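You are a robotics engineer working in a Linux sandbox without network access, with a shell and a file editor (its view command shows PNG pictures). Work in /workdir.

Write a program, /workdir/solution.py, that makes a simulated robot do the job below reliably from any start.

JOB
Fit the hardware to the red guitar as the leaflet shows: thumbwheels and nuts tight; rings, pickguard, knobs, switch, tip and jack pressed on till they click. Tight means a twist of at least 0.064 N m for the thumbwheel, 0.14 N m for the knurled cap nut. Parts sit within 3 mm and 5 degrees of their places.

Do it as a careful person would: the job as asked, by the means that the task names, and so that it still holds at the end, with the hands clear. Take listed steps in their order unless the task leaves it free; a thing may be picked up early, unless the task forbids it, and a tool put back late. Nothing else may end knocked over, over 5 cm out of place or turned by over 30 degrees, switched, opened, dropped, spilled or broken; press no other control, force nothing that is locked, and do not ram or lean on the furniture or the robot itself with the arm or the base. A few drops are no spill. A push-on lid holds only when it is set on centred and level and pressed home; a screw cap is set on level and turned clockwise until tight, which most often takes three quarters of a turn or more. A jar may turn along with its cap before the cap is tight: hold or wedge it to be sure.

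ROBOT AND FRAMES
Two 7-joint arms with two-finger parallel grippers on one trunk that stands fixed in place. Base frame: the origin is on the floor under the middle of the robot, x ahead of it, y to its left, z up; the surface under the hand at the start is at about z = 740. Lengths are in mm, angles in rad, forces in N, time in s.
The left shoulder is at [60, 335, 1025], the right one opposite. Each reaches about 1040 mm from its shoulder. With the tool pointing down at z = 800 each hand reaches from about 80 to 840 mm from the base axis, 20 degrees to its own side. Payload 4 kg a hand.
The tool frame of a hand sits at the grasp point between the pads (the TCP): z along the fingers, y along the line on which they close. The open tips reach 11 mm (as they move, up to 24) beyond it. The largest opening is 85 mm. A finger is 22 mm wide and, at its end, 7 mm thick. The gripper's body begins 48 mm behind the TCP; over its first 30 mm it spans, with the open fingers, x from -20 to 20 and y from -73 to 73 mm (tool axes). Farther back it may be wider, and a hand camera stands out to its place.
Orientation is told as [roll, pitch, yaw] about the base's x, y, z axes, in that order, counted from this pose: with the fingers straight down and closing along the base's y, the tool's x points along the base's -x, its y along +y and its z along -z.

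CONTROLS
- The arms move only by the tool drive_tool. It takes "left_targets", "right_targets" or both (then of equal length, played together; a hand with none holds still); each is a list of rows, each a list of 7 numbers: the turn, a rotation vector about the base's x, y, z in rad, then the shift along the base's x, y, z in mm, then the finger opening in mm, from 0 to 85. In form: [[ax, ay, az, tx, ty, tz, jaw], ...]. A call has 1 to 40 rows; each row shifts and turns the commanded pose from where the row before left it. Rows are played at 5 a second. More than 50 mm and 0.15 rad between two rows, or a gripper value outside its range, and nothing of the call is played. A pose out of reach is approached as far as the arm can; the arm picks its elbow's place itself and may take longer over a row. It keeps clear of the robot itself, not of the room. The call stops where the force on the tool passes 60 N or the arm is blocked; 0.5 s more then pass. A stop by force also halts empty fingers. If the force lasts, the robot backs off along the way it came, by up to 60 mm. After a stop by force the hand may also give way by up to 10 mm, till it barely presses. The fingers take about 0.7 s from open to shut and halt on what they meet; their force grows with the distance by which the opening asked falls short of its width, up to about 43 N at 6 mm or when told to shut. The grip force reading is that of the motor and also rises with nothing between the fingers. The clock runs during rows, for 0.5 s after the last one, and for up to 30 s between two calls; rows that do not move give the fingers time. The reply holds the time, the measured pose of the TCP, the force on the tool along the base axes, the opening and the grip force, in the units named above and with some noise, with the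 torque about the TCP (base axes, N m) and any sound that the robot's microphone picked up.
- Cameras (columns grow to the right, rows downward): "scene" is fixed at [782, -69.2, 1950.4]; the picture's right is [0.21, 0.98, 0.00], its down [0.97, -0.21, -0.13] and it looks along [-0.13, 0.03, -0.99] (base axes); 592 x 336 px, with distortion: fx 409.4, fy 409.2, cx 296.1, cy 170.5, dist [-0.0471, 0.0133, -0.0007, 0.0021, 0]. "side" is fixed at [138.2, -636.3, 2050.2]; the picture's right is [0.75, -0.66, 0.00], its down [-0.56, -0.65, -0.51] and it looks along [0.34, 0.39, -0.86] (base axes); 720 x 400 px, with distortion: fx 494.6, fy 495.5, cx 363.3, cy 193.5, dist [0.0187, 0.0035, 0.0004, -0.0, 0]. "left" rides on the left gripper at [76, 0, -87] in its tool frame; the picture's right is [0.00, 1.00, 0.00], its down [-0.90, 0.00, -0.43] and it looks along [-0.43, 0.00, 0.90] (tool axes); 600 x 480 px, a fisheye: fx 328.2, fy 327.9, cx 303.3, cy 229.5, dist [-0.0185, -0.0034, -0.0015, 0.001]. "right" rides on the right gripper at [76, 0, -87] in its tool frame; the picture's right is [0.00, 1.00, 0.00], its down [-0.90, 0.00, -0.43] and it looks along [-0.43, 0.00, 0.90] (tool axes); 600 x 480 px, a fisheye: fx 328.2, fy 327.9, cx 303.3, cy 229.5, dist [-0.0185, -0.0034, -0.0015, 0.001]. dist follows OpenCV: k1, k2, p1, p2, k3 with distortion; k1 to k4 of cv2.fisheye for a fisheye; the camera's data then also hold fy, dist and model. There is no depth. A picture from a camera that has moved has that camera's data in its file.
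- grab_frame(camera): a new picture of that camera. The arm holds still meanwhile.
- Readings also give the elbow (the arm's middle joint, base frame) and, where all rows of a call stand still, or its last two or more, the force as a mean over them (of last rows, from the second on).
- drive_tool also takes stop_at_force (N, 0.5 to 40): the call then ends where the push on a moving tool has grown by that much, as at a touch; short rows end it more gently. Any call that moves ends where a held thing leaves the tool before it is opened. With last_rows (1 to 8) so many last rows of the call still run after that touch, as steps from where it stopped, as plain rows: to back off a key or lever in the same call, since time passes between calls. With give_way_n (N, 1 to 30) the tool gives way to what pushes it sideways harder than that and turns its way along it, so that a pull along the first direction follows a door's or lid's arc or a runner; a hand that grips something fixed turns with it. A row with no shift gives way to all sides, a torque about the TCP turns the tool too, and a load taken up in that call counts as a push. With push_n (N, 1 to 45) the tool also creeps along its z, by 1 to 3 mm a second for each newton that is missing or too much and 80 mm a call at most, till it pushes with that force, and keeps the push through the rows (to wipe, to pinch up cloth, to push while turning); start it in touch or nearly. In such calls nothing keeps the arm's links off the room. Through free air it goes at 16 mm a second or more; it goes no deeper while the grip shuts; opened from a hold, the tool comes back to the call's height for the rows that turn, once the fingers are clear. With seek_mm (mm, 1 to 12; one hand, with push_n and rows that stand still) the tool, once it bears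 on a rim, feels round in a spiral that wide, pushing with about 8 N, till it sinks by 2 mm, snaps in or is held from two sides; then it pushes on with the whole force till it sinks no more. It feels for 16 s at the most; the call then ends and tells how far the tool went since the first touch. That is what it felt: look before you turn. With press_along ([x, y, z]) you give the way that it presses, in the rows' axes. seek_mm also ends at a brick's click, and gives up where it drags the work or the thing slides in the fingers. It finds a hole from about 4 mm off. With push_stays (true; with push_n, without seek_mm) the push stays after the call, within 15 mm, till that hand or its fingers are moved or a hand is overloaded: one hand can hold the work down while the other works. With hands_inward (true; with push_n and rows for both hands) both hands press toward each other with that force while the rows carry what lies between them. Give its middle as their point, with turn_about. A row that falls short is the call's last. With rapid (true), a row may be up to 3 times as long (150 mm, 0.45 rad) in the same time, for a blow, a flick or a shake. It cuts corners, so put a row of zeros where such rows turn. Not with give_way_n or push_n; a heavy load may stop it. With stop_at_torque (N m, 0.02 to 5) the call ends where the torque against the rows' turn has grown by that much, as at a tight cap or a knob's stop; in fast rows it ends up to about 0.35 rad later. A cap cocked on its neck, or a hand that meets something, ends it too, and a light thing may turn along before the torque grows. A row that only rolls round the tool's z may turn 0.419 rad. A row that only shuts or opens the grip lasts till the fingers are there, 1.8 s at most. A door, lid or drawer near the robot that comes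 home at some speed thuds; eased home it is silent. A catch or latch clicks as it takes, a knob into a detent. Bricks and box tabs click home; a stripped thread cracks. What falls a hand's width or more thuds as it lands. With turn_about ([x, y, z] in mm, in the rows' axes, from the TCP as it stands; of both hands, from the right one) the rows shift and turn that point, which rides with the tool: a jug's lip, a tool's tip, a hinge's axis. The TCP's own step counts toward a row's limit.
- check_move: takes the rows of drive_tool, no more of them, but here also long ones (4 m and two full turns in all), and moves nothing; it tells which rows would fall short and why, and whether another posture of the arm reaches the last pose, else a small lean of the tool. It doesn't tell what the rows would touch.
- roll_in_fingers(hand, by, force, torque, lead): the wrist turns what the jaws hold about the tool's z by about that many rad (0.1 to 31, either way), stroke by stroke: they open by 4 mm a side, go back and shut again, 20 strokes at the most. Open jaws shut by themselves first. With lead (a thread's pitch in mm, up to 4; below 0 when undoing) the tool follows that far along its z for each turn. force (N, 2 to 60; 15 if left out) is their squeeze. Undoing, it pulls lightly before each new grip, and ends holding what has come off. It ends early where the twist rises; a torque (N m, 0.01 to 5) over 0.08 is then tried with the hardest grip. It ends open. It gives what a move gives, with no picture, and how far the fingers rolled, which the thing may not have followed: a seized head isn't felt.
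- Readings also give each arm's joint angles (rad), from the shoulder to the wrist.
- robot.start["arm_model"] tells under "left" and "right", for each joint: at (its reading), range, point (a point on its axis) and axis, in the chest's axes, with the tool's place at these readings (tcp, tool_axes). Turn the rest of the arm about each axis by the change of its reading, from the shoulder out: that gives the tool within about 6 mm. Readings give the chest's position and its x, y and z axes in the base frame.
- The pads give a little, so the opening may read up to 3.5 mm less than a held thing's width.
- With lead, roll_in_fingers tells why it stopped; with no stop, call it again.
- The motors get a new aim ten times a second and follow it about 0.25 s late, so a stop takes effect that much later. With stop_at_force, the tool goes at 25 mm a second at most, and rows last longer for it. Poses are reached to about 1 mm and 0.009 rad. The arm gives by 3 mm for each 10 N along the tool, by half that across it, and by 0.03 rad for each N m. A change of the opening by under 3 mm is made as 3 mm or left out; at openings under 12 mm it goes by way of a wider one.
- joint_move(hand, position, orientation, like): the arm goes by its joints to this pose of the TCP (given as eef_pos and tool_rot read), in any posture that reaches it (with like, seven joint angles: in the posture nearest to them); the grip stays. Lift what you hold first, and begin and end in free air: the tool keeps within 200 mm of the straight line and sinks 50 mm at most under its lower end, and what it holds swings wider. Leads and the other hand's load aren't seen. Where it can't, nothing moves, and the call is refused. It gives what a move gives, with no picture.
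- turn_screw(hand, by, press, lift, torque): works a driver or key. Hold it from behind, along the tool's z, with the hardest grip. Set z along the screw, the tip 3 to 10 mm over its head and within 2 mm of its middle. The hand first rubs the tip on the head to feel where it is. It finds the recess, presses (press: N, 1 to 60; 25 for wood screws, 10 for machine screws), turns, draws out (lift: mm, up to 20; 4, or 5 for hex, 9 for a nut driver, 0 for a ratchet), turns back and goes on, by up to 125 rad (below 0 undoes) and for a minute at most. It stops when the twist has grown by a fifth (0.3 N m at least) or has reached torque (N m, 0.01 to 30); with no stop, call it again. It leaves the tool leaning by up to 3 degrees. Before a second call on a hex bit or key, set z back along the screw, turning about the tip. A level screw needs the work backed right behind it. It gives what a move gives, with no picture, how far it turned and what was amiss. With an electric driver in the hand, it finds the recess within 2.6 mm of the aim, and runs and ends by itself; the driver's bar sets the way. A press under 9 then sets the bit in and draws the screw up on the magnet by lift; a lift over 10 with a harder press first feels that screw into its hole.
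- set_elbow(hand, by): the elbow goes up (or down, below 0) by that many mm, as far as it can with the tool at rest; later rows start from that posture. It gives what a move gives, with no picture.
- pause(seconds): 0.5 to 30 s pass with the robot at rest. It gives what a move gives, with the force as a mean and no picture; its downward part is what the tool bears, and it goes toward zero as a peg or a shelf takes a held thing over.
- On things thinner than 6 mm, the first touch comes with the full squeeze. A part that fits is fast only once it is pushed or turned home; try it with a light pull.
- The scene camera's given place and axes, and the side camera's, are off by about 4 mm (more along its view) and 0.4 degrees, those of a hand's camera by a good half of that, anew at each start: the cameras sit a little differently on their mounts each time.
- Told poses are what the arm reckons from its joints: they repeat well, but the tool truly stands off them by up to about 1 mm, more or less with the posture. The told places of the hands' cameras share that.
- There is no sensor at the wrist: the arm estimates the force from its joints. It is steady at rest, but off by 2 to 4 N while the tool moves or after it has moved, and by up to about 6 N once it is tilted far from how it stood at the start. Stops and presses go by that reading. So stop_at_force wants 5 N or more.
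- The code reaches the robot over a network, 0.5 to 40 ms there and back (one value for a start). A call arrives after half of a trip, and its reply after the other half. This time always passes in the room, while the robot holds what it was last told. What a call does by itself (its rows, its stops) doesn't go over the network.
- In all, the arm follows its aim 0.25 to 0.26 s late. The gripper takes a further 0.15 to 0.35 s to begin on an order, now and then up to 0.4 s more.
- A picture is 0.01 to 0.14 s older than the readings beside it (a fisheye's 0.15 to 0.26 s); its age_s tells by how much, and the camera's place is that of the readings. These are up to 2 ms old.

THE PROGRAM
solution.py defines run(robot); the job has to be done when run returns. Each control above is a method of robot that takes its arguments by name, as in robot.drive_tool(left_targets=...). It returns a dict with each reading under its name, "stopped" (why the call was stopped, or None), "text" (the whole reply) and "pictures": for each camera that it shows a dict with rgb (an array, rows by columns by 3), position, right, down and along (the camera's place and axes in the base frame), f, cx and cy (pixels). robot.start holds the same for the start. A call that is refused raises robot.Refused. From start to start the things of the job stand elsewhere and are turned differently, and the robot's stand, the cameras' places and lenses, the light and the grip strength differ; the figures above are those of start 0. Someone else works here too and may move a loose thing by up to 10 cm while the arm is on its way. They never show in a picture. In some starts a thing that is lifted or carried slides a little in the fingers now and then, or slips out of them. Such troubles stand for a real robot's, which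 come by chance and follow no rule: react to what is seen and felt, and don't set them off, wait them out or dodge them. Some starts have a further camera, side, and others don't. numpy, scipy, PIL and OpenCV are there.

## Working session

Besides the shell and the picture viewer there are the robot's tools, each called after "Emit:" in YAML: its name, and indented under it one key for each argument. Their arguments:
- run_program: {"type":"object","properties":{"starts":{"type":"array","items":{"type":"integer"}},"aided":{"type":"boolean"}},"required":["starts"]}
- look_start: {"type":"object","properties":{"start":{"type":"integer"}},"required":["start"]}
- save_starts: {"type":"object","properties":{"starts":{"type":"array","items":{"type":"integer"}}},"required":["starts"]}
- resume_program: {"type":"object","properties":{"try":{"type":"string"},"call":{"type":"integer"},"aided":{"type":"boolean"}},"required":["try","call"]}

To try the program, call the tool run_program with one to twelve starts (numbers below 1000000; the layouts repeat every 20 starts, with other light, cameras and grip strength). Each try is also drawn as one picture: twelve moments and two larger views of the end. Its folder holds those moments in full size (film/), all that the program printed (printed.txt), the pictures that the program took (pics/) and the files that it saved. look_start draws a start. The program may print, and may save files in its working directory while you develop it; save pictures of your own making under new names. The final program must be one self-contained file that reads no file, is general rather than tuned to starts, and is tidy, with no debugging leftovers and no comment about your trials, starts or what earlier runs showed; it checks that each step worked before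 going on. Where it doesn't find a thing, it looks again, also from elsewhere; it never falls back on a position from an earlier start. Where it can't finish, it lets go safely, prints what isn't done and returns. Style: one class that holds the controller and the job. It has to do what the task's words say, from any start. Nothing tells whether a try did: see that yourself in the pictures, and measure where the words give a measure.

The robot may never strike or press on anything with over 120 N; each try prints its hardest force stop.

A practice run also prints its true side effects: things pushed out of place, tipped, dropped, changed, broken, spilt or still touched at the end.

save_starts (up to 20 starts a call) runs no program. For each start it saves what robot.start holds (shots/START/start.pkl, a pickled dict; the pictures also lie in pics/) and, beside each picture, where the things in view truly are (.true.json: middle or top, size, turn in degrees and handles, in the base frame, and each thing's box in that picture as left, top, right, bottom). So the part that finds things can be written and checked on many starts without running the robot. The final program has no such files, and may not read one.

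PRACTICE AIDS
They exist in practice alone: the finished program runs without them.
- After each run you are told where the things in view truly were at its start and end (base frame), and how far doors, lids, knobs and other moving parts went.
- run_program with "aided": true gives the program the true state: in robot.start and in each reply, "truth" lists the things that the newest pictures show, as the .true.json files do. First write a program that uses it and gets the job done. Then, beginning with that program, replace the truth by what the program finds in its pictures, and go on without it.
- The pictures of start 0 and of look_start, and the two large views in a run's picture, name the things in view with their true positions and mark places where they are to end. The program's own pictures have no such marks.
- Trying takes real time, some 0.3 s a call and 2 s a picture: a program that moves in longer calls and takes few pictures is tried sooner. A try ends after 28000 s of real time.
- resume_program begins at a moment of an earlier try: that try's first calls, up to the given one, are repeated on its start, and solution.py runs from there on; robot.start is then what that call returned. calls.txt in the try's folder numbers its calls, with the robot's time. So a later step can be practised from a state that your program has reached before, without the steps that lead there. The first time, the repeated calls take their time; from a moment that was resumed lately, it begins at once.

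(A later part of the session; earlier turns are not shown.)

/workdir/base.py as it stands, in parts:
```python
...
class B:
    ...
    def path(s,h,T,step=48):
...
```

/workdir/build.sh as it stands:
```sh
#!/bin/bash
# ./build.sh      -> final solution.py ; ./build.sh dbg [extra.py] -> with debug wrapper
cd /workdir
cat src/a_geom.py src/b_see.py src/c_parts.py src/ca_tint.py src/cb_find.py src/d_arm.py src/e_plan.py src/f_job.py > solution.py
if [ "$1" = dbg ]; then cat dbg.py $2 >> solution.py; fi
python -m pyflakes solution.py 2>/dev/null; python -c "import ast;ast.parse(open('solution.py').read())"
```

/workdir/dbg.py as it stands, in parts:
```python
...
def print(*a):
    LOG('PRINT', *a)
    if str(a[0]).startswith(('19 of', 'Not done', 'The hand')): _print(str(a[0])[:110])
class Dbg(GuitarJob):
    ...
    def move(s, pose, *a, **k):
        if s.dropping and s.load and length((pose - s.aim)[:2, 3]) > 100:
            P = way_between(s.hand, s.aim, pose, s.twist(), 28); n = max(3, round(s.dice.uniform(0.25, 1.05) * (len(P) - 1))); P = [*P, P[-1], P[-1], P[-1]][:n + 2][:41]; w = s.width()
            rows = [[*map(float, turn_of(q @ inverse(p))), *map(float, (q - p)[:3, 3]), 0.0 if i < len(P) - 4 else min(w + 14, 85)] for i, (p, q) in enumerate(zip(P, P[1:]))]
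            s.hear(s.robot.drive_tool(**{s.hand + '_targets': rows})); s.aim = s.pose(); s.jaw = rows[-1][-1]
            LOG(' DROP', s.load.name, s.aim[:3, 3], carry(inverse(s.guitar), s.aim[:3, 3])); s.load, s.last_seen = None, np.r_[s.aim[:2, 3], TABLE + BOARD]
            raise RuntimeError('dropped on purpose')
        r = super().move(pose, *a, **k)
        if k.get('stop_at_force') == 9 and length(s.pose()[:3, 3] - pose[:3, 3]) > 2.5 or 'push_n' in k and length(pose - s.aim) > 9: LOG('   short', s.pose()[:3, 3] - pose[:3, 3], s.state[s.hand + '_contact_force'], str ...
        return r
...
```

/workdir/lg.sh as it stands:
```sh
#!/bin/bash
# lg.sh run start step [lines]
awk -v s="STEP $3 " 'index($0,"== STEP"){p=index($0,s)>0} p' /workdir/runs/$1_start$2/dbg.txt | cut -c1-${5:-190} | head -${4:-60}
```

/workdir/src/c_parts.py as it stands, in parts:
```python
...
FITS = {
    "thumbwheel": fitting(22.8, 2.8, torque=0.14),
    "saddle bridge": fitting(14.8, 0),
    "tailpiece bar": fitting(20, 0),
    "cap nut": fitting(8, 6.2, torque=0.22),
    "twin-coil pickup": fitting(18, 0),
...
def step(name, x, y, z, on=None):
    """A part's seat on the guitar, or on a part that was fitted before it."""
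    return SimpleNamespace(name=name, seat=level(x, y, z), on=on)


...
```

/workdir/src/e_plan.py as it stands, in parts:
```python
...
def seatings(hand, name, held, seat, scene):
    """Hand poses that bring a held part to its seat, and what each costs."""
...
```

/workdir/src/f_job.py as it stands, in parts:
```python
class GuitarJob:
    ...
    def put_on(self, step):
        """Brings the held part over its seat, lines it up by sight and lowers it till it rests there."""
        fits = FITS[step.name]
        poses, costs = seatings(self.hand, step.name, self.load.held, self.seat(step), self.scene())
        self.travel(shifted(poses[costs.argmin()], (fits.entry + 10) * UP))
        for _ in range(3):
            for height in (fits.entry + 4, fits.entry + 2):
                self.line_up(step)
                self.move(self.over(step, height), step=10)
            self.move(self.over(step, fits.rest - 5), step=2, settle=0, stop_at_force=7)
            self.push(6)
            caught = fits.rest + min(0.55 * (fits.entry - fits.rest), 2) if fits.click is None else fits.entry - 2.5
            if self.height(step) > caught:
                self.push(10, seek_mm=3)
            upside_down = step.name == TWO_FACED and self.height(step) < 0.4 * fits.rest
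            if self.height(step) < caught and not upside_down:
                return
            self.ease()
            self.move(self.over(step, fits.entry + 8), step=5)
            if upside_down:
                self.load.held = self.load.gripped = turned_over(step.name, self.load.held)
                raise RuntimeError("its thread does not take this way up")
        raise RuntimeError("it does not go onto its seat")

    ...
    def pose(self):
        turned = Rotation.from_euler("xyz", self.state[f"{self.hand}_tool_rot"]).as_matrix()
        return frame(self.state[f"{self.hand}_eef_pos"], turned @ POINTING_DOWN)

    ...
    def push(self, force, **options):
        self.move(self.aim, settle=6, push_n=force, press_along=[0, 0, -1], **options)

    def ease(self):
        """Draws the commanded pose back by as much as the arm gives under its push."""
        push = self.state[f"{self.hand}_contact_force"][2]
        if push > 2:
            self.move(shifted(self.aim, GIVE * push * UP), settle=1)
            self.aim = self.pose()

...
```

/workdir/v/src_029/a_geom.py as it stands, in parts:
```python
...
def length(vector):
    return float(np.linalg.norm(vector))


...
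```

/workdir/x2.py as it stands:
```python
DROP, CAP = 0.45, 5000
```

```bash
cd /workdir
for s in 200 201 202 203 204 205 206 207 208 209 210 211; do echo "-- $s $(tail -1 runs/030_start$s/dbg.txt)"; grep -E "PRINT The|DRAG|REFUSED|short|Traceback" runs/030_start$s/dbg.txt | cut -c1-170; done
```

```text
-- 200 849 1895 END cpu 64.23
151 419 PRINT The tailpiece bar: it is no longer where it was seen
-- 201 819 1884 END cpu 62.94
92 240 PRINT The thumbwheel: it slipped out of the fingers
240 733 PRINT The cap nut: it slipped out of the fingers
489 1347 PRINT The pickguard: the arm stopped in row 1 (left hand): the held thing left the tool; the commanded pose is now the measured one
560 1463 PRINT The control plate: it does not go onto its seat
596 1527    short [0.0 1.3 -11.2] [-2.0, -2.8, 2.0] stopped in row 7 (left hand): it sank and bears again, or is [0.84, 0.986, -0.485, 1.168, 0.457, 1.108, 0.19]
-- 202 728 1748 END cpu 54.47
603 1531    short [-1.4 0.0 -14.4] [-0.1, 1.8, 1.4] stopped in row 7 (right hand): it sank and bears again, or i [-0.072, 0.831, -0.553, 1.564, 0.3, 0.778, 1.103]
-- 203 883 1964 END cpu 73.67
-- 204 832 1914 END cpu 64.56
292 1012 PRINT The covered pickup: it slipped out of the fingers
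709 1690 PRINT The switch: it slipped out of the fingers
-- 205 802 1910 END cpu 59.55
459 1349 PRINT The control plate: it is no longer where it was seen
758 1843 PRINT The switch tip: it has slid in the fingers
-- 206 767 1826 END cpu 46.62
609 1551    short [-0.6 0.1 -13.6] [-1.6, -0.5, 0.8] stopped in row 7 (right hand): it sank and bears again, or i [-0.01, 0.813, -0.358, 1.482, 0.321, 0.892, 0.466]
638 1601 PRINT The switch: the arm does not get there
-- 207 1012 2205 END cpu 67.69
93 153    short [-0.4 0.5 -10.2] [-0.2, -0.3, 0.1] None [0.344, 1.204, -0.494, 0.586, 0.473, 1.417, 0.759]
94 171    short [-4.8 -4.2 -12.1] [3.1, 7.8, 7.0] None [0.351, 1.192, -0.464, 0.651, 0.459, 1.354, 0.728]
96 174 PRINT The thumbwheel: its thread does not take this way up
183 312 PRINT The thumbwheel: its thread does not take this way up
-- 208 664 1642 END cpu 43.77
-- 209 855 1944 END cpu 60.96
156 357 PRINT The thumbwheel: its thread does not take this way up
-- 210 728 1724 END cpu 52.98
-- 211 783 1810 END cpu 58.05
737 1734 PRINT The switch tip: it has slid in the fingers
```

```bash
cd /workdir && ls runs/030_start200 runs/030_start200/film | head -70
```

```text
runs/030_start200:
calls.txt
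dbg.txt
film
film.png
pics
printed.txt
solution.py
state111.pkl
state139.pkl
state254.pkl
state316.pkl
state352.pkl
state379.pkl
state404.pkl
state41.pkl
state429.pkl
state458.pkl
state488.pkl
state544.pkl
state570.pkl
state605.pkl
state638.pkl
state671.pkl
state703.pkl
state76.pkl
state761.pkl
state849.pkl
static.pkl
views.pkl

runs/030_start200/film:
00_0s.png
01_36s.png
02_70s.png
03_109s.png
04_254s.png
05_383s.png
06_537s.png
07_665s.png
08_1094s.png
09_1496s.png
10_1660s.png
11_1895s.png
```

```bash
cd /workdir && ./lg.sh 030 207 1 70 170; ./lg.sh 030 201 13 60 150;  ./lg.sh 030 206 18 30 170;  ./lg.sh 030 206 17 30 170
```

```text
40 50 == STEP 1 thumbwheel cpu 18.14
42 68    joint_move [-1.3 0.2 -0.7 1.8 0.2 1.2 2.2]
49 85  inspect thumbwheel [660.2 -391.0 742.8] y-0 t1 s0.72 -> thumbwheel [660.1 -390.7 744.0] y-2 t0 s0.25 [5.6 6.9 9.3 5.8 12.6] ['thumb t179 y-73 0.25']
49 85  pick right pitch -0.00 cost 0.91 open 31.80 to [534.1 -177.2 748.2] q3 -0.44
57 97    width 17.90 held [0.4 -0.0 25.9]
62 103    load slid 0.11 0.59 [-0.0 -0.1 0.0] [0.0 0.2 -0.0]
65 109    set down thumbwheel [534.5 -176.7 752.0] y-0 t0 s1.00
74 123  inspect thumbwheel [534.5 -176.7 752.0] y-0 t0 s1.00 -> thumbwheel [534.0 -176.7 752.0] y-1 t0 s0.28 [5.7 7.2 8.9 6.8 13.7] []
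74 123  pick left pitch 0.00 cost 0.58 open 31.80 to seat q3 -0.69
83 141    width 17.20 held [-0.2 -0.0 26.1]
88 147    load slid 0.35 0.55 [0.3 -0.1 0.1] [-0.0 0.3 0.0]
88 147    guitar 0.77 [0.1 -0.2 -0.4]
90 148    load slid 0.34 0.50 [0.3 -0.1 0.1] [0.0 0.3 -0.0]
90 148    guitar 0.62 [0.2 -1.2 -0.2]
93 153    short [-0.4 0.5 -10.2] [-0.2, -0.3, 0.1] None [0.344, 1.204, -0.494, 0.586, 0.473, 1.417, 0.759]
93 153    push 6  [69.6 36.9 13.1] [-0.2, -0.3, 0.1]
94 153    extra {'the left tool went since the first touch': [-4.8, -4.6, -2.3]}
94 171    short [-4.8 -4.2 -12.1] [3.1, 7.8, 7.0] None [0.351, 1.192, -0.464, 0.651, 0.459, 1.354, 0.728]
94 171    push 10 {'seek_mm': 3} [73.7 32.3 1.0] [3.1, 7.8, 7.0]
96 174 PRINT The thumbwheel: its thread does not take this way up
100 179    load slid 1.84 0.72 [-1.8 0.0 -0.2] [0.0 0.4 0.0]
103 185    set down thumbwheel [493.5 285.1 744.0] y128 t180 s1.00
112 197  inspect thumbwheel [493.5 285.1 744.0] y128 t180 s1.00 -> thumbwheel [493.7 284.6 744.0] y128 t180 s0.28 [4.8 7.1 9.2 9.2 9.9] ['thumb t0 y-0 0.48']
112 197  pick left pitch 45.00 cost 3.21 open 31.80 to [631.9 506.1 760.2] q3 -0.12
120 211    width 17.90 held [2.7 0.0 20.7]
125 219    load slid 0.22 0.59 [0.0 -0.2 0.2] [0.0 1.0 0.0]
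128 225    set down thumbwheel [634.3 502.2 760.2] y-135 t90 s1.00
137 238  inspect thumbwheel [634.3 502.2 760.2] y-135 t90 s1.00 -> thumbwheel [631.0 501.7 756.9] y-56 t90 s0.20 [4.8 4.2 8.7 8.6 14.0] ['thumb t89 y125 0.20']
137 238  pick left pitch 30.00 cost 3.07 open 25.80 to [634.1 502.8 751.6] q3 0.23
145 254    width 16.40 held [-6.2 0.0 24.2]
150 260    load slid 0.56 0.63 [0.3 -0.1 0.4] [-0.0 -0.3 -0.1]
154 267    set down thumbwheel [634.5 501.6 755.9] y-60 t0 s1.00
163 280  inspect thumbwheel [634.5 501.6 755.9] y-60 t0 s1.00 -> thumbwheel [634.5 500.4 752.0] y-59 t0 s0.51 [5.6 7.3 8.7 8.4 11.6] ['thumb t179 y13 0.18']
163 280  pick left pitch -0.00 cost 0.31 open 31.80 to seat q3 0.22
171 293    width 17.20 held [0.4 0.0 26.1]
176 301    load slid 0.20 0.61 [0.1 -0.1 0.1] [-0.0 0.1 -0.0]
176 301    guitar 0.78 [-8.2 -6.5 0.5]
178 303    load slid 0.20 0.61 [0.1 -0.1 0.1] [0.0 0.2 -0.0]
178 303    guitar 0.74 [-0.1 0.4 -0.2]
181 309    push 6  [70.7 37.6 0.7] [-2.0, -0.3, 5.7]
183 312 PRINT The thumbwheel: its thread does not take this way up
187 318    load slid 0.11 0.48 [-0.1 -0.0 0.0] [0.0 -0.1 -0.0]
190 324    set down thumbwheel [493.7 283.3 744.0] y90 t180 s1.00
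199 335  inspect thumbwheel [493.7 283.3 744.0] y90 t180 s1.00 -> thumbwheel [493.4 284.3 744.0] y-90 t180 s0.37 [5.6 7.5 9.2 9.5 4.4] ['thumb t0 y-129 0.62']
199 335  pick left pitch 45.00 cost 3.22 open 31.80 to [477.3 285.3 752.2] q3 0.04
206 348    width 16.80 held [3.1 0.0 20.3]
211 358    load slid 0.33 0.40 [-0.2 0.2 -0.1] [-0.0 0.3 -0.0]
215 364    set down thumbwheel [474.7 284.0 752.5] y90 t90 s1.00
224 377  inspect thumbwheel [474.7 284.0 752.5] y90 t90 s1.00 -> thumbwheel [474.0 283.6 748.9] y-139 t90 s0.20 [4.1 4.5 9.4 7.8 8.6] ['thumb t91 y42 0.20']
224 377  pick left pitch 30.00 cost 3.10 open 25.80 to [614.1 502.8 751.6] q3 0.12
232 393    width 16.40 held [-6.2 -0.0 24.1]
237 401    load slid 0.69 0.53 [0.4 -0.1 0.6] [-0.0 0.1 -0.0]
240 407    set down thumbwheel [614.4 501.7 756.0] y-60 t0 s1.00
249 420  inspect thumbwheel [614.4 501.7 756.0] y-60 t0 s1.00 -> thumbwheel [614.3 500.9 752.0] y-62 t0 s0.27 [4.5 7.0 8.8 9.3 2.8] []
249 420  pick left pitch -0.00 cost 0.27 open 31.80 to seat q3 0.13
257 437    width 17.60 held [0.1 0.0 26.1]
262 445    load slid 0.22 0.54 [0.2 -0.1 0.1] [0.0 0.4 0.0]
262 445    guitar 0.59 [-0.2 0.2 0.2]
264 446    load slid 0.26 0.52 [0.2 -0.1 0.1] [0.1 0.4 -0.0]
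264 446    guitar 0.59 [0.1 -0.0 -0.0]
267 453    push 6  [70.5 37.0 2.9] [-2.0, 0.3, 6.9]
269 454    rolled 17.98 6 by 23.60 [69.9 36.0 28.1] [-0.3, -0.3, -0.4]
271 519    stopped the twist at the wrist rose to the torque asked for
271 519    rolled 1.05 3 by 6.00 [70.0 36.1 25.4] [0.1, 1.5, -1.0]
273 542    stopped the twist at the wrist rose to the torque asked for
273 542    rolled 0.02 2 by 6.00 [70.2 36.4 26.3] [1.1, -0.1, 0.7]
276 557    guitar 0.79 [-0.6 -0.3 -0.5]
276 557    confirm 0.47 [-0.4 -0.5 -0.5] 0.00
276 557 PRINT 1 of 19: the thumbwheel is fitted
521 1398 == STEP 13 control plate cpu 44.02
525 1406  inspect control plate [510.9 167.2 764.9] y-0 t0 s0.33 -> control plate [510.3 166.9 764.3] y-0 t0 s0.27 [5.7 8.0 6.0 -10.0 1.0] ['contr t2 
525 1406  pick left pitch 0.00 cost 0.01 open 45.60 to seat q3 0.15
531 1420    width 31.90 held [-0.0 -0.0 35.6]
536 1427    load slid 0.71 0.58 [-0.3 -0.2 -0.6] [0.5 -0.6 0.1]
536 1427    guitar 0.53 [-0.4 -1.5 0.6]
538 1428    load slid 0.77 0.57 [-0.3 -0.2 -0.7] [0.5 -0.5 0.1]
538 1428    guitar 0.52 [0.0 -0.5 -0.3]
541 1433    push 6  [88.7 -110.9 0.5] [-1.4, 0.1, 4.7]
542 1433    stopped stopped in row 7 (left hand): it sank and bears again, or is held from two sides; the commanded pose is now the measured one
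542 1433    extra {'the left tool went since the first touch': [0.2, 1.9, -6.0]}
542 1437    push 10 {'seek_mm': 3} [89.7 -110.4 -5.7] [-3.7, -1.7, 1.8]
544 1439    load slid 0.89 0.56 [-0.2 -0.2 -0.8] [0.6 0.3 0.1]
544 1439    guitar 0.54 [-0.0 0.3 0.2]
546 1440    load slid 0.87 0.54 [-0.2 -0.2 -0.8] [0.6 0.3 0.1]
546 1440    guitar 0.50 [0.3 -0.0 0.0]
549 1445    push 6  [88.8 -110.3 0.1] [-1.3, 0.6, 5.2]
550 1445    stopped stopped in row 7 (left hand): it sank and bears again, or is held from two sides; the commanded pose is now the measured one
550 1445    extra {'the left tool went since the first touch': [0.1, 0.8, -6.1]}
550 1450    push 10 {'seek_mm': 3} [89.6 -110.0 -6.2] [-0.5, 0.3, 1.1]
552 1451    load slid 1.06 0.49 [0.4 -0.5 -0.8] [1.2 3.0 -0.1]
552 1451    guitar 0.53 [-0.3 -0.1 -0.1]
554 1453    load slid 1.01 0.55 [-0.2 -0.6 -0.8] [1.7 -0.3 -0.1]
554 1453    guitar 0.51 [-0.3 0.1 -0.1]
557 1457    push 6  [89.1 -110.0 -0.5] [-0.9, -2.6, 4.6]
558 1457    stopped stopped in row 7 (left hand): it sank and bears again, or is held from two sides; the commanded pose is now the measured one
558 1457    extra {'the left tool went since the first touch': [0.4, 1.8, -5.6]}
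558 1461    push 10 {'seek_mm': 3} [88.3 -109.5 -6.0] [-0.2, -0.6, 3.7]
560 1463 PRINT The control plate: it does not go onto its seat
564 1467    load slid 0.94 0.49 [0.4 -0.7 -0.4] [1.8 2.6 0.0]
568 1473    set down control plate [275.1 -130.8 759.1] y-90 t3 s1.00
572 1480    joint_move [-1.3 0.2 -0.7 1.8 0.2 1.2 2.2]
576 1492  inspect control plate [275.1 -130.8 759.1] y-90 t3 s1.00 -> control plate [278.1 -131.2 756.3] y-89 t0 s0.28 [6.7 7.7 5.4 -10.0 0.0] ['contr
576 1492  pick left pitch 0.00 cost 0.51 open 45.60 to seat q3 -0.67
578 1498    joint_move [-1.3 0.2 -0.7 1.8 0.1 1.1 2.2]
585 1514    width 31.90 held [0.3 0.0 35.8]
590 1519    load slid 0.66 0.56 [-0.2 -0.2 -0.6] [0.3 -0.3 0.0]
590 1519    guitar 0.53 [0.7 0.1 0.4]
592 1520    load slid 0.73 0.56 [-0.2 -0.1 -0.7] [0.3 -0.3 0.1]
592 1520    guitar 0.51 [-0.0 -0.2 -0.1]
595 1525    push 6  [87.6 -110.2 -0.8] [-1.6, 1.5, 4.9]
596 1525    stopped stopped in row 7 (left hand): it sank and bears again, or is held from two sides; the commanded pose is now the measured one
596 1525    extra {'the left tool went since the first touch': [-0.2, 1.2, -11.0]}
596 1527    short [0.0 1.3 -11.2] [-2.0, -2.8, 2.0] stopped in row 7 (left hand): it sank and bears again, or is [0.84, 0.986, -0.485, 1.168, 0.457, 1
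596 1527    push 10 {'seek_mm': 3} [85.5 -110.1 -12.0] [-2.0, -2.8, 2.0]
600 1532    guitar 0.55 [0.7 1.2 -0.1]
600 1532    confirm 0.67 [-1.1 0.4 1.5] 0.01
600 1532 PRINT 13 of 19: the control plate is fitted
616 1561 == STEP 18 switch cpu 39.95
624 1575  inspect switch [662.4 -526.8 759.0] y-4 t0 s0.50 -> switch [662.8 -526.6 759.5] y-7 t0 s0.47 [7.1 7.4 8.9 -10.0 0.4] ['switc t63 y110 0.07']
624 1575  pick right pitch -11.46 cost 1.19 open 29.60 to seat q3 -0.21
631 1588    width 15.70 held [-3.6 -0.0 46.0]
638 1601 PRINT The switch: the arm does not get there
641 1608    load slid 0.72 0.58 [-0.7 0.0 -0.2] [0.1 -0.3 0.0]
644 1614    set down switch [451.8 -21.6 759.5] y135 t0 s1.00
653 1629  inspect switch [451.8 -21.6 759.5] y135 t0 s1.00 -> switch [452.2 -22.0 759.5] y135 t0 s0.39 [7.6 6.3 8.1 -10.0 0.0] []
653 1629  pick left pitch -0.00 cost 0.32 open 29.60 to seat q3 -0.66
656 1634    joint_move [-1.3 0.2 -0.7 1.8 0.2 1.2 2.2]
662 1648    width 15.70 held [-0.2 -0.0 45.9]
667 1654    load slid 0.25 0.61 [0.0 -0.2 -0.0] [0.3 -0.6 0.0]
667 1654    guitar 0.68 [1.5 -1.1 -0.0]
669 1655    load slid 0.21 0.60 [0.2 -0.1 -0.0] [0.1 -0.2 0.0]
669 1655    guitar 0.71 [0.2 0.3 0.0]
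672 1662    push 6  [-129.6 92.8 -14.6] [-0.9, -0.5, 6.2]
673 1664    push 14  [-129.4 93.1 -14.9] [-3.1, -0.2, 13.4]
674 1664    heard snap
674 1666    push 20  [-129.3 92.5 -16.2] [-5.9, 0.9, 20.0]
679 1672    guitar 0.64 [-0.3 0.3 0.2]
679 1672    confirm 0.71 [0.6 0.7 -0.0] 0.00
679 1672 PRINT 18 of 19: the switch is fitted
583 1511 == STEP 17 jack cpu 38.51
591 1525  inspect jack [600.1 -452.8 761.1] y1 t1 s0.67 -> jack [600.2 -452.9 761.7] y2 t0 s0.59 [6.1 7.8 8.0 9.1 3.2] ['jack t62 y-160 0.05']
591 1525  pick right pitch -0.00 cost 0.00 open 30.80 to seat q3 -0.32
598 1536    width 16.70 held [0.1 0.0 44.3]
603 1542    load slid 0.67 0.60 [-0.7 -0.1 0.1] [-0.2 -0.8 -0.0]
603 1542    guitar 0.62 [0.2 -0.5 0.1]
605 1544    load slid 0.74 0.62 [-0.7 -0.1 0.0] [-0.1 -0.8 0.0]
605 1544    guitar 0.61 [-0.6 0.3 0.1]
608 1549    push 6  [170.1 -39.8 -1.5] [-3.6, -3.9, 4.7]
609 1549    stopped stopped in row 7 (right hand): it sank and bears again, or is held from two sides; the commanded pose is now the measured one
609 1549    extra {'the right tool went since the first touch': [-0.8, 0.1, -13.7]}
609 1551    short [-0.6 0.1 -13.6] [-1.6, -0.5, 0.8] stopped in row 7 (right hand): it sank and bears again, or i [-0.01, 0.813, -0.358, 1.482, 0.321, 0.892, 0.466]
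609 1551    push 10 {'seek_mm': 3} [169.7 -40.2 -15.1] [-1.6, -0.5, 0.8]
610 1553    push 14  [169.6 -39.9 -15.3] [-5.8, -1.6, 13.5]
611 1553    heard snap
611 1555    push 20  [169.5 -40.2 -18.1] [-10.8, -2.1, 20.3]
616 1561    guitar 0.64 [0.5 -0.0 -0.2]
616 1561    confirm 0.66 [-0.6 -0.8 0.2] 0.00
616 1561 PRINT 17 of 19: the jack is fitted
```

View /workdir/runs/030_start207/film.png

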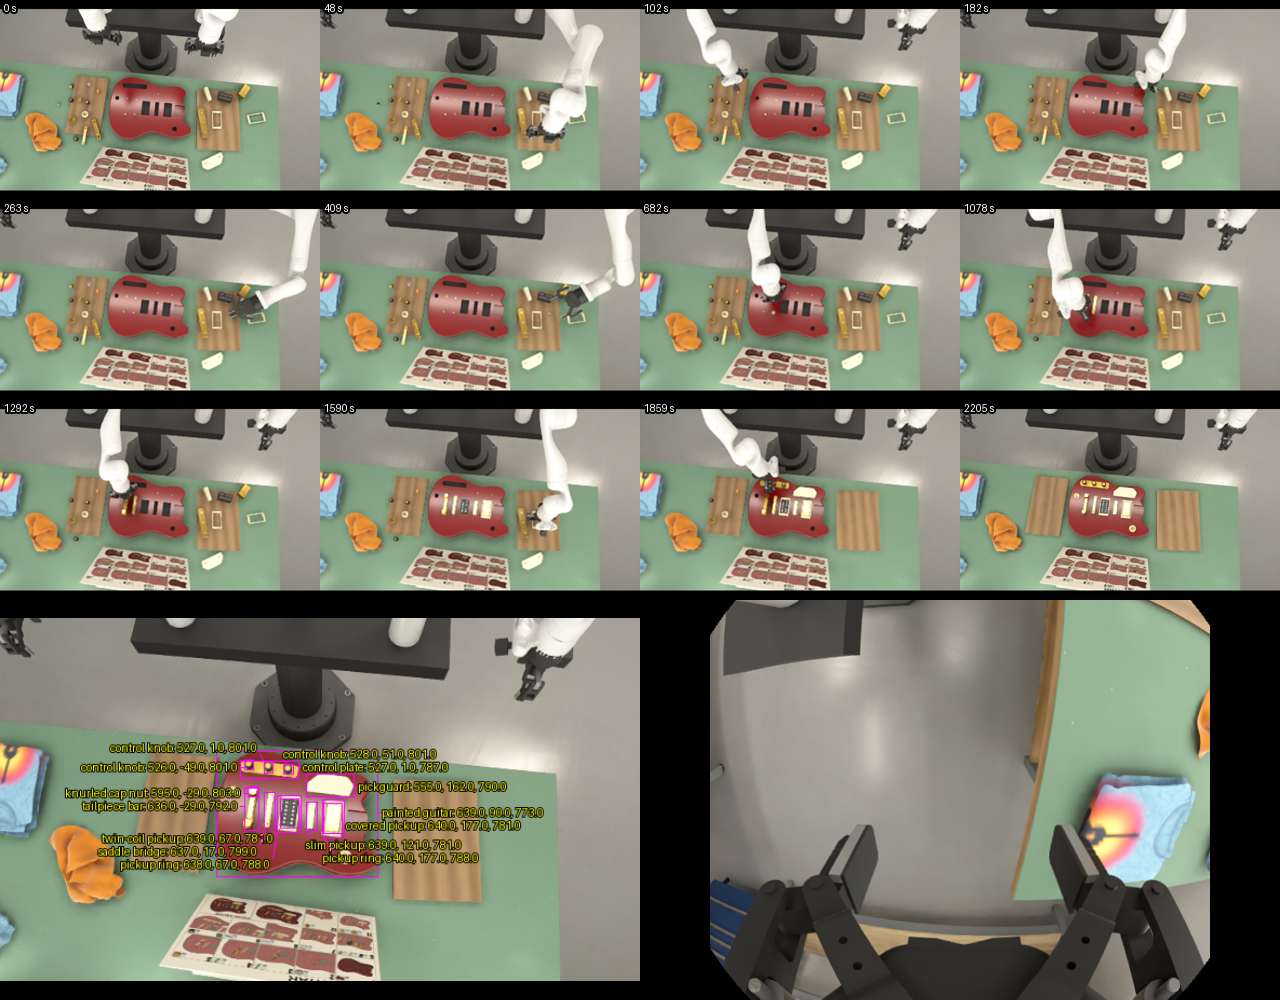

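```bash
cd /workdir && ./lg.sh 030 201 12 50 150; ./lg.sh 030 205 19 50 150 | grep -v inspect; ./lg.sh 030 211 19 50 150 | grep -v inspect; sed -n 630,640p runs/030_start206/calls.txt
```

```text
477 1323 == STEP 12 pickguard cpu 41.59
482 1332  inspect pickguard [612.7 365.9 749.3] y-104 t12 s0.71 -> pickguard [611.9 365.5 749.5] y-104 t12 s0.60 [8.3 7.2 6.8 8.6 0.0] ['pickg t10 y76
482 1332  pick left pitch -7.50 cost 0.54 open 68.78 to [657.7 416.2 740.0] q3 0.15
489 1346    stopped stopped in row 1 (left hand): the held thing left the tool; the commanded pose is now the measured one
489 1347 PRINT The pickguard: the arm stopped in row 1 (left hand): the held thing left the tool; the commanded pose is now the measured one
496 1358  inspect pickguard [611.9 365.5 749.5] y-104 t12 s0.60 -> pickguard [616.5 362.5 745.8] y-105 t0 s0.69 [9.2 6.9 7.0 9.0 0.0] ['pickg t165 y-1
496 1358  pick left pitch -11.46 cost 1.35 open 63.60 to seat q3 0.12
503 1372    width 49.90 held [-0.8 -7.8 27.5]
508 1380    load slid 0.43 0.87 [0.0 -0.1 -0.4] [0.4 -0.2 0.2]
508 1380    guitar 0.71 [0.0 0.1 0.4]
510 1381    load slid 0.44 0.87 [0.0 -0.1 -0.4] [0.3 -0.2 0.2]
510 1381    guitar 0.70 [0.1 0.1 -0.2]
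513 1386    push 6  [-71.9 -76.9 1.6] [-1.3, -0.8, 5.4]
514 1388    push 14  [-71.8 -76.9 1.5] [-2.2, 0.1, 14.7]
515 1390    push 20  [-71.5 -76.9 1.3] [-3.2, 1.7, 20.6]
516 1390    heard snap
516 1392    push 26  [-72.1 -77.7 0.7] [-5.6, 5.2, 27.2]
521 1398    guitar 0.72 [-0.3 -0.0 -0.3]
521 1398    confirm 0.90 [0.5 -0.3 1.0] 0.00
521 1398 PRINT 12 of 19: the pickguard is fitted
680 1712 == STEP 19 switch tip cpu 53.92
683 1717    joint_move [-1.3 0.2 -0.7 1.8 0.2 1.2 2.2]
690 1732  pick right pitch -15.00 cost 0.51 open 26.60 to [673.7 -276.9 754.3] q3 -0.45
698 1748    width 12.10 held [-12.8 0.0 18.3]
703 1754    load slid 0.63 0.41 [-0.6 -0.1 -0.2] [0.0 0.0 0.0]
707 1760    set down switch tip [675.3 -268.0 754.3] y45 t90 s1.00
716 1772  pick right pitch 30.00 cost 2.27 open 26.60 to [435.6 -167.0 740.0] q3 0.38
724 1788    width 12.10 held [-8.3 -0.0 28.2]
729 1794    load slid 0.92 0.34 [-0.4 0.6 -0.5] [-0.1 0.4 -0.1]
732 1800    set down switch tip [437.4 -168.4 750.0] y75 t0 s1.00
741 1816  pick left pitch -0.00 cost 0.37 open 26.60 to seat q3 -0.69
744 1819    joint_move [-1.3 0.2 -0.7 1.8 0.2 1.2 2.2]
751 1834    width 12.10 held [-0.1 0.0 30.6]
756 1842    load slid 1.03 0.39 [0.8 0.6 0.2] [-0.1 -0.2 -0.0]
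756 1842    guitar 0.71 [-0.4 -0.3 -0.2]
758 1843    load slid 2.21 0.37 [1.6 -1.2 1.0] [2.0 0.1 0.0]
758 1843 PRINT The switch tip: it has slid in the fingers
762 1848    load slid 0.36 0.42 [0.3 -0.2 0.1] [0.0 -0.0 -0.0]
766 1855    set down switch tip [635.3 332.7 758.0] y-165 t0 s1.00
775 1869  pick left pitch 0.00 cost 0.34 open 26.60 to seat q3 -0.04
783 1882    width 12.10 held [0.4 0.0 31.4]
788 1889    load slid 0.60 0.55 [0.3 -0.5 0.1] [0.1 -0.3 0.0]
788 1889    guitar 0.70 [0.2 -0.7 -0.5]
790 1890    load slid 0.32 0.53 [0.2 0.2 0.1] [0.1 -0.5 -0.0]
790 1890    guitar 0.71 [-0.0 0.6 0.4]
793 1895    push 6  [-130.0 91.9 17.4] [-2.7, 1.2, 6.1]
794 1895    heard snap
794 1897    push 14  [-129.8 92.0 12.0] [-5.7, 2.5, 13.5]
799 1903    guitar 0.65 [0.2 0.5 0.4]
799 1903    confirm 0.58 [0.3 0.2 -0.3] 0.00
799 1903 PRINT 19 of 19: the switch tip is fitted
802 1908    joint_move [-1.3 0.2 -0.7 1.8 0.2 1.2 2.2]
802 1910 END cpu 59.55
637 1575 == STEP 19 switch tip cpu 47.02
645 1588  pick right pitch 15.00 cost 0.03 open 26.60 to [570.8 -275.2 754.3] q3 0.02
653 1607    width 12.00 held [-10.1 0.0 19.9]
658 1612    load slid 0.17 0.35 [-0.1 -0.1 -0.0] [0.0 0.0 0.0]
662 1619    set down switch tip [576.6 -268.4 758.4] y15 t90 s1.00
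671 1630  pick right pitch 7.50 cost 0.01 open 26.60 to [575.8 -277.6 754.3] q3 0.16
679 1647    width 11.50 held [-10.2 -0.0 19.6]
684 1652    load slid 0.03 0.36 [0.0 -0.0 0.0] [0.0 0.0 0.0]
688 1658    set down switch tip [577.3 -267.5 758.2] y60 t90 s1.00
697 1670  pick right pitch 30.00 cost 2.04 open 26.60 to [577.5 -267.8 748.0] q3 0.10
705 1687    width 12.00 held [-8.3 0.0 28.3]
710 1693    load slid 0.58 0.36 [-0.2 0.4 -0.3] [-0.1 -0.1 -0.1]
713 1699    set down switch tip [577.7 -268.2 760.5] y75 t0 s1.00
722 1714  pick right pitch -11.46 cost 1.25 open 26.60 to seat q3 -0.37
730 1726    width 11.50 held [-1.5 0.0 31.7]
735 1733    load slid 0.31 0.40 [0.3 -0.1 0.1] [-0.0 0.2 -0.0]
735 1733    guitar 0.63 [0.7 0.6 0.1]
737 1734    load slid 8.29 0.47 [6.6 -0.1 4.9] [-1.1 -0.2 -0.2]
737 1734 PRINT The switch tip: it has slid in the fingers
741 1740    load slid 0.20 0.46 [-0.1 -0.1 0.0] [0.0 -0.6 0.0]
745 1746    set down switch tip [330.8 110.1 750.0] y-75 t0 s1.00
749 1754    joint_move [-1.3 0.2 -0.7 1.8 0.2 1.2 2.2]
756 1767  pick left pitch 0.00 cost 0.40 open 26.60 to seat q3 -0.28
764 1782    width 11.50 held [0.3 0.0 30.7]
769 1788    load slid 1.06 0.49 [0.9 0.6 0.2] [0.1 -0.1 0.0]
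769 1788    guitar 0.66 [0.6 -0.2 0.8]
771 1790    load slid 0.60 0.41 [-0.0 -0.6 0.0] [0.1 -0.3 -0.0]
771 1790    guitar 0.65 [0.1 0.2 -0.1]
774 1795    push 6  [-130.4 92.2 17.4] [-1.9, -0.1, 6.6]
775 1795    heard snap
775 1797    push 14  [-130.7 92.7 11.8] [-2.8, 0.7, 7.4]
780 1803    guitar 0.68 [-0.1 -0.2 -0.0]
780 1803    confirm 0.52 [-0.1 0.3 -0.3] 0.00
780 1803 PRINT 19 of 19: the switch tip is fitted
783 1807    joint_move [-1.3 0.2 -0.7 1.8 0.2 1.2 2.2]
783 1810 END cpu 58.05
630 1585.8 s drive_tool
631 1587.5 s drive_tool
632 1588.8 s drive_tool
633 1590.1 s drive_tool
634 1595.1 s drive_tool
635 1596.2 s drive_tool
636 1597.6 s drive_tool
637 1599.0 s drive_tool
638 1600.6 s drive_tool
639 1606.8 s drive_tool
640 1608.2 s drive_tool
```

```bash
cd /workdir && grep -h "push 6 " runs/030_start*/dbg.txt | awk '{gsub(/[\[\],]/,""); if ($NF<3.5) print}' | head -30; grep -h -c "push 6 " runs/030_start*/dbg.txt | paste -sd+ | bc; grep -h "seek_mm" runs/030_start*/dbg.txt | cut -c1-100
```

```text
598 1492    push 6  38.3 -111.3 10.9 -2.5 -0.2 1.9
631 1539    push 6  88.0 -110.7 10.0 0.9 -0.8 1.7
521 1462    push 6  37.9 -111.1 15.2 -1.5 -0.8 2.7
554 1511    push 6  88.0 -110.2 15.2 0.2 -1.3 1.7
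586 1558    push 6  138.3 -110.2 10.1 -1.6 -1.5 1.9
93 153    push 6  69.6 36.9 13.1 -0.2 -0.3 0.1
611 1549    push 6  38.4 -110.4 9.6 -0.1 -1.1 2.6
675 1644    push 6  138.6 -111.5 12.2 -1.6 0.5 2.9
542 1437    push 10 {'seek_mm': 3} [89.7 -110.4 -5.7] [-3.7, -1.7, 1.8]
550 1450    push 10 {'seek_mm': 3} [89.6 -110.0 -6.2] [-0.5, 0.3, 1.1]
558 1461    push 10 {'seek_mm': 3} [88.3 -109.5 -6.0] [-0.2, -0.6, 3.7]
596 1527    push 10 {'seek_mm': 3} [85.5 -110.1 -12.0] [-2.0, -2.8, 2.0]
661 1629    push 10 {'seek_mm': 3} [86.1 -111.4 10.1] [0.7, 0.8, 1.1]
569 1475    push 10 {'seek_mm': 3} [138.9 -111.0 9.5] [-0.9, 2.1, 2.4]
603 1531    push 10 {'seek_mm': 3} [169.6 -41.6 -14.7] [-0.1, 1.8, 1.4]
719 1733    push 10 {'seek_mm': 3} [-129.6 91.9 16.7] [0.3, -2.3, 1.3]
823 1899    push 10 {'seek_mm': 3} [-129.8 91.9 15.6] [1.2, 1.8, 1.1]
576 1501    push 10 {'seek_mm': 3} [138.9 -110.1 9.3] [-1.7, -1.6, 0.3]
609 1551    push 10 {'seek_mm': 3} [169.7 -40.2 -15.1] [-1.6, -0.5, 0.8]
94 171    push 10 {'seek_mm': 3} [73.7 32.3 1.0] [3.1, 7.8, 7.0]
792 1848    push 10 {'seek_mm': 3} [87.9 -110.9 9.8] [-1.1, 0.4, 1.9]
846 1929    push 10 {'seek_mm': 3} [-128.5 90.7 16.2] [-1.2, -2.5, 2.8]
536 1420    push 10 {'seek_mm': 3} [88.1 -110.3 9.3] [-0.3, 0.4, 4.1]bash: bc: command not found
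```

```bash
cd /workdir && cp -r src v/src_030 && python - <<'E'
p='src/f_job.py'; s=open(p).read()
s=s.replace("""            self.push(6)
            caught = fits.rest + min(0.55 * (fits.entry - fits.rest), 2) if fits.click is None else fits.entry - 2.5
            if self.height(step) > caught:
                self.push(10, seek_mm=3)
""","""            self.bear_down()
            if self.height(step) > caught:
                self.push(10, seek_mm=3)
                self.bear_down()
""")
s=s.replace("""        fits = FITS[step.name]
        poses, costs = seatings(""","""        fits = FITS[step.name]
        caught = fits.rest + 2 if fits.click is None else fits.entry - 2.5
        poses, costs = seatings(""")
s=s.replace("""    def ease(self):""","""    def bear_down(self):
        \"\"\"Pushes lightly till the hand sinks no further.\"\"\"
        for _ in range(4):
            height = self.pose()[2, 3]
            self.push(6)
            if height - self.pose()[2, 3] < 2.5:
                return

    def ease(self):""")
open(p,'w').write(s)
p='dbg.py'; s=open(p).read()
s=s.replace("n = max(3, round(s.dice.uniform(0.25, 1.05) * (len(P) - 1)))","n = int(s.dice.integers(3, 11))")
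s=s.replace("P = [*P, P[-1], P[-1], P[-1]][:n + 2][:41]","P = [*P, P[-1], P[-1], P[-1]][:n + 2]")
s=s.replace(" or 'push_n' in k and length(pose - s.aim) > 9"," or 'push_n' in k and k.get('step') == 4")
open(p,'w').write(s)
E
python - <<'E'
import sys; sys.path.insert(0,'/workdir')
from dev import *
for n,f in FITS.items(): print(n, f.rest + min(0.55 * (f.entry - f.rest), 2) if f.click is None else '-', f.rest+2)
E
echo "DROP, CAP = 0.4, 5000" > x2.py; ./build.sh dbg x2.py
```

```text
thumbwheel 4.8 4.8
saddle bridge 2 2
tailpiece bar 2 2
cap nut 7.19 8.2
twin-coil pickup 2 2
slim pickup 2 2
covered pickup 2 2
pickup ring - 2.3
pickguard - 3.3
control plate 4 4
control knob - 3
jack - 3.2
switch - 3.2
switch tip - 3
```

```bash
cd /workdir && python - <<'E'
p='src/f_job.py'; s=open(p).read()
s=s.replace("caught = fits.rest + 2 if fits.click is None else fits.entry - 2.5","caught = fits.rest + min(0.55 * (fits.entry - fits.rest), 2) if fits.click is None else fits.entry - 2.5")
open(p,'w').write(s)
E
grep -n "caught" src/f_job.py; ./build.sh dbg x2.py; tail -1 solution.py
```

```text
348:            raise self.doubt(self.loose[-1], "it is caught on something")
412:        caught = fits.rest + min(0.55 * (fits.entry - fits.rest), 2) if fits.click is None else fits.entry - 2.5
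421:            if self.height(step) > caught:
425:            if self.height(step) < caught and not upside_down:
DROP, CAP = 0.4, 5000
```

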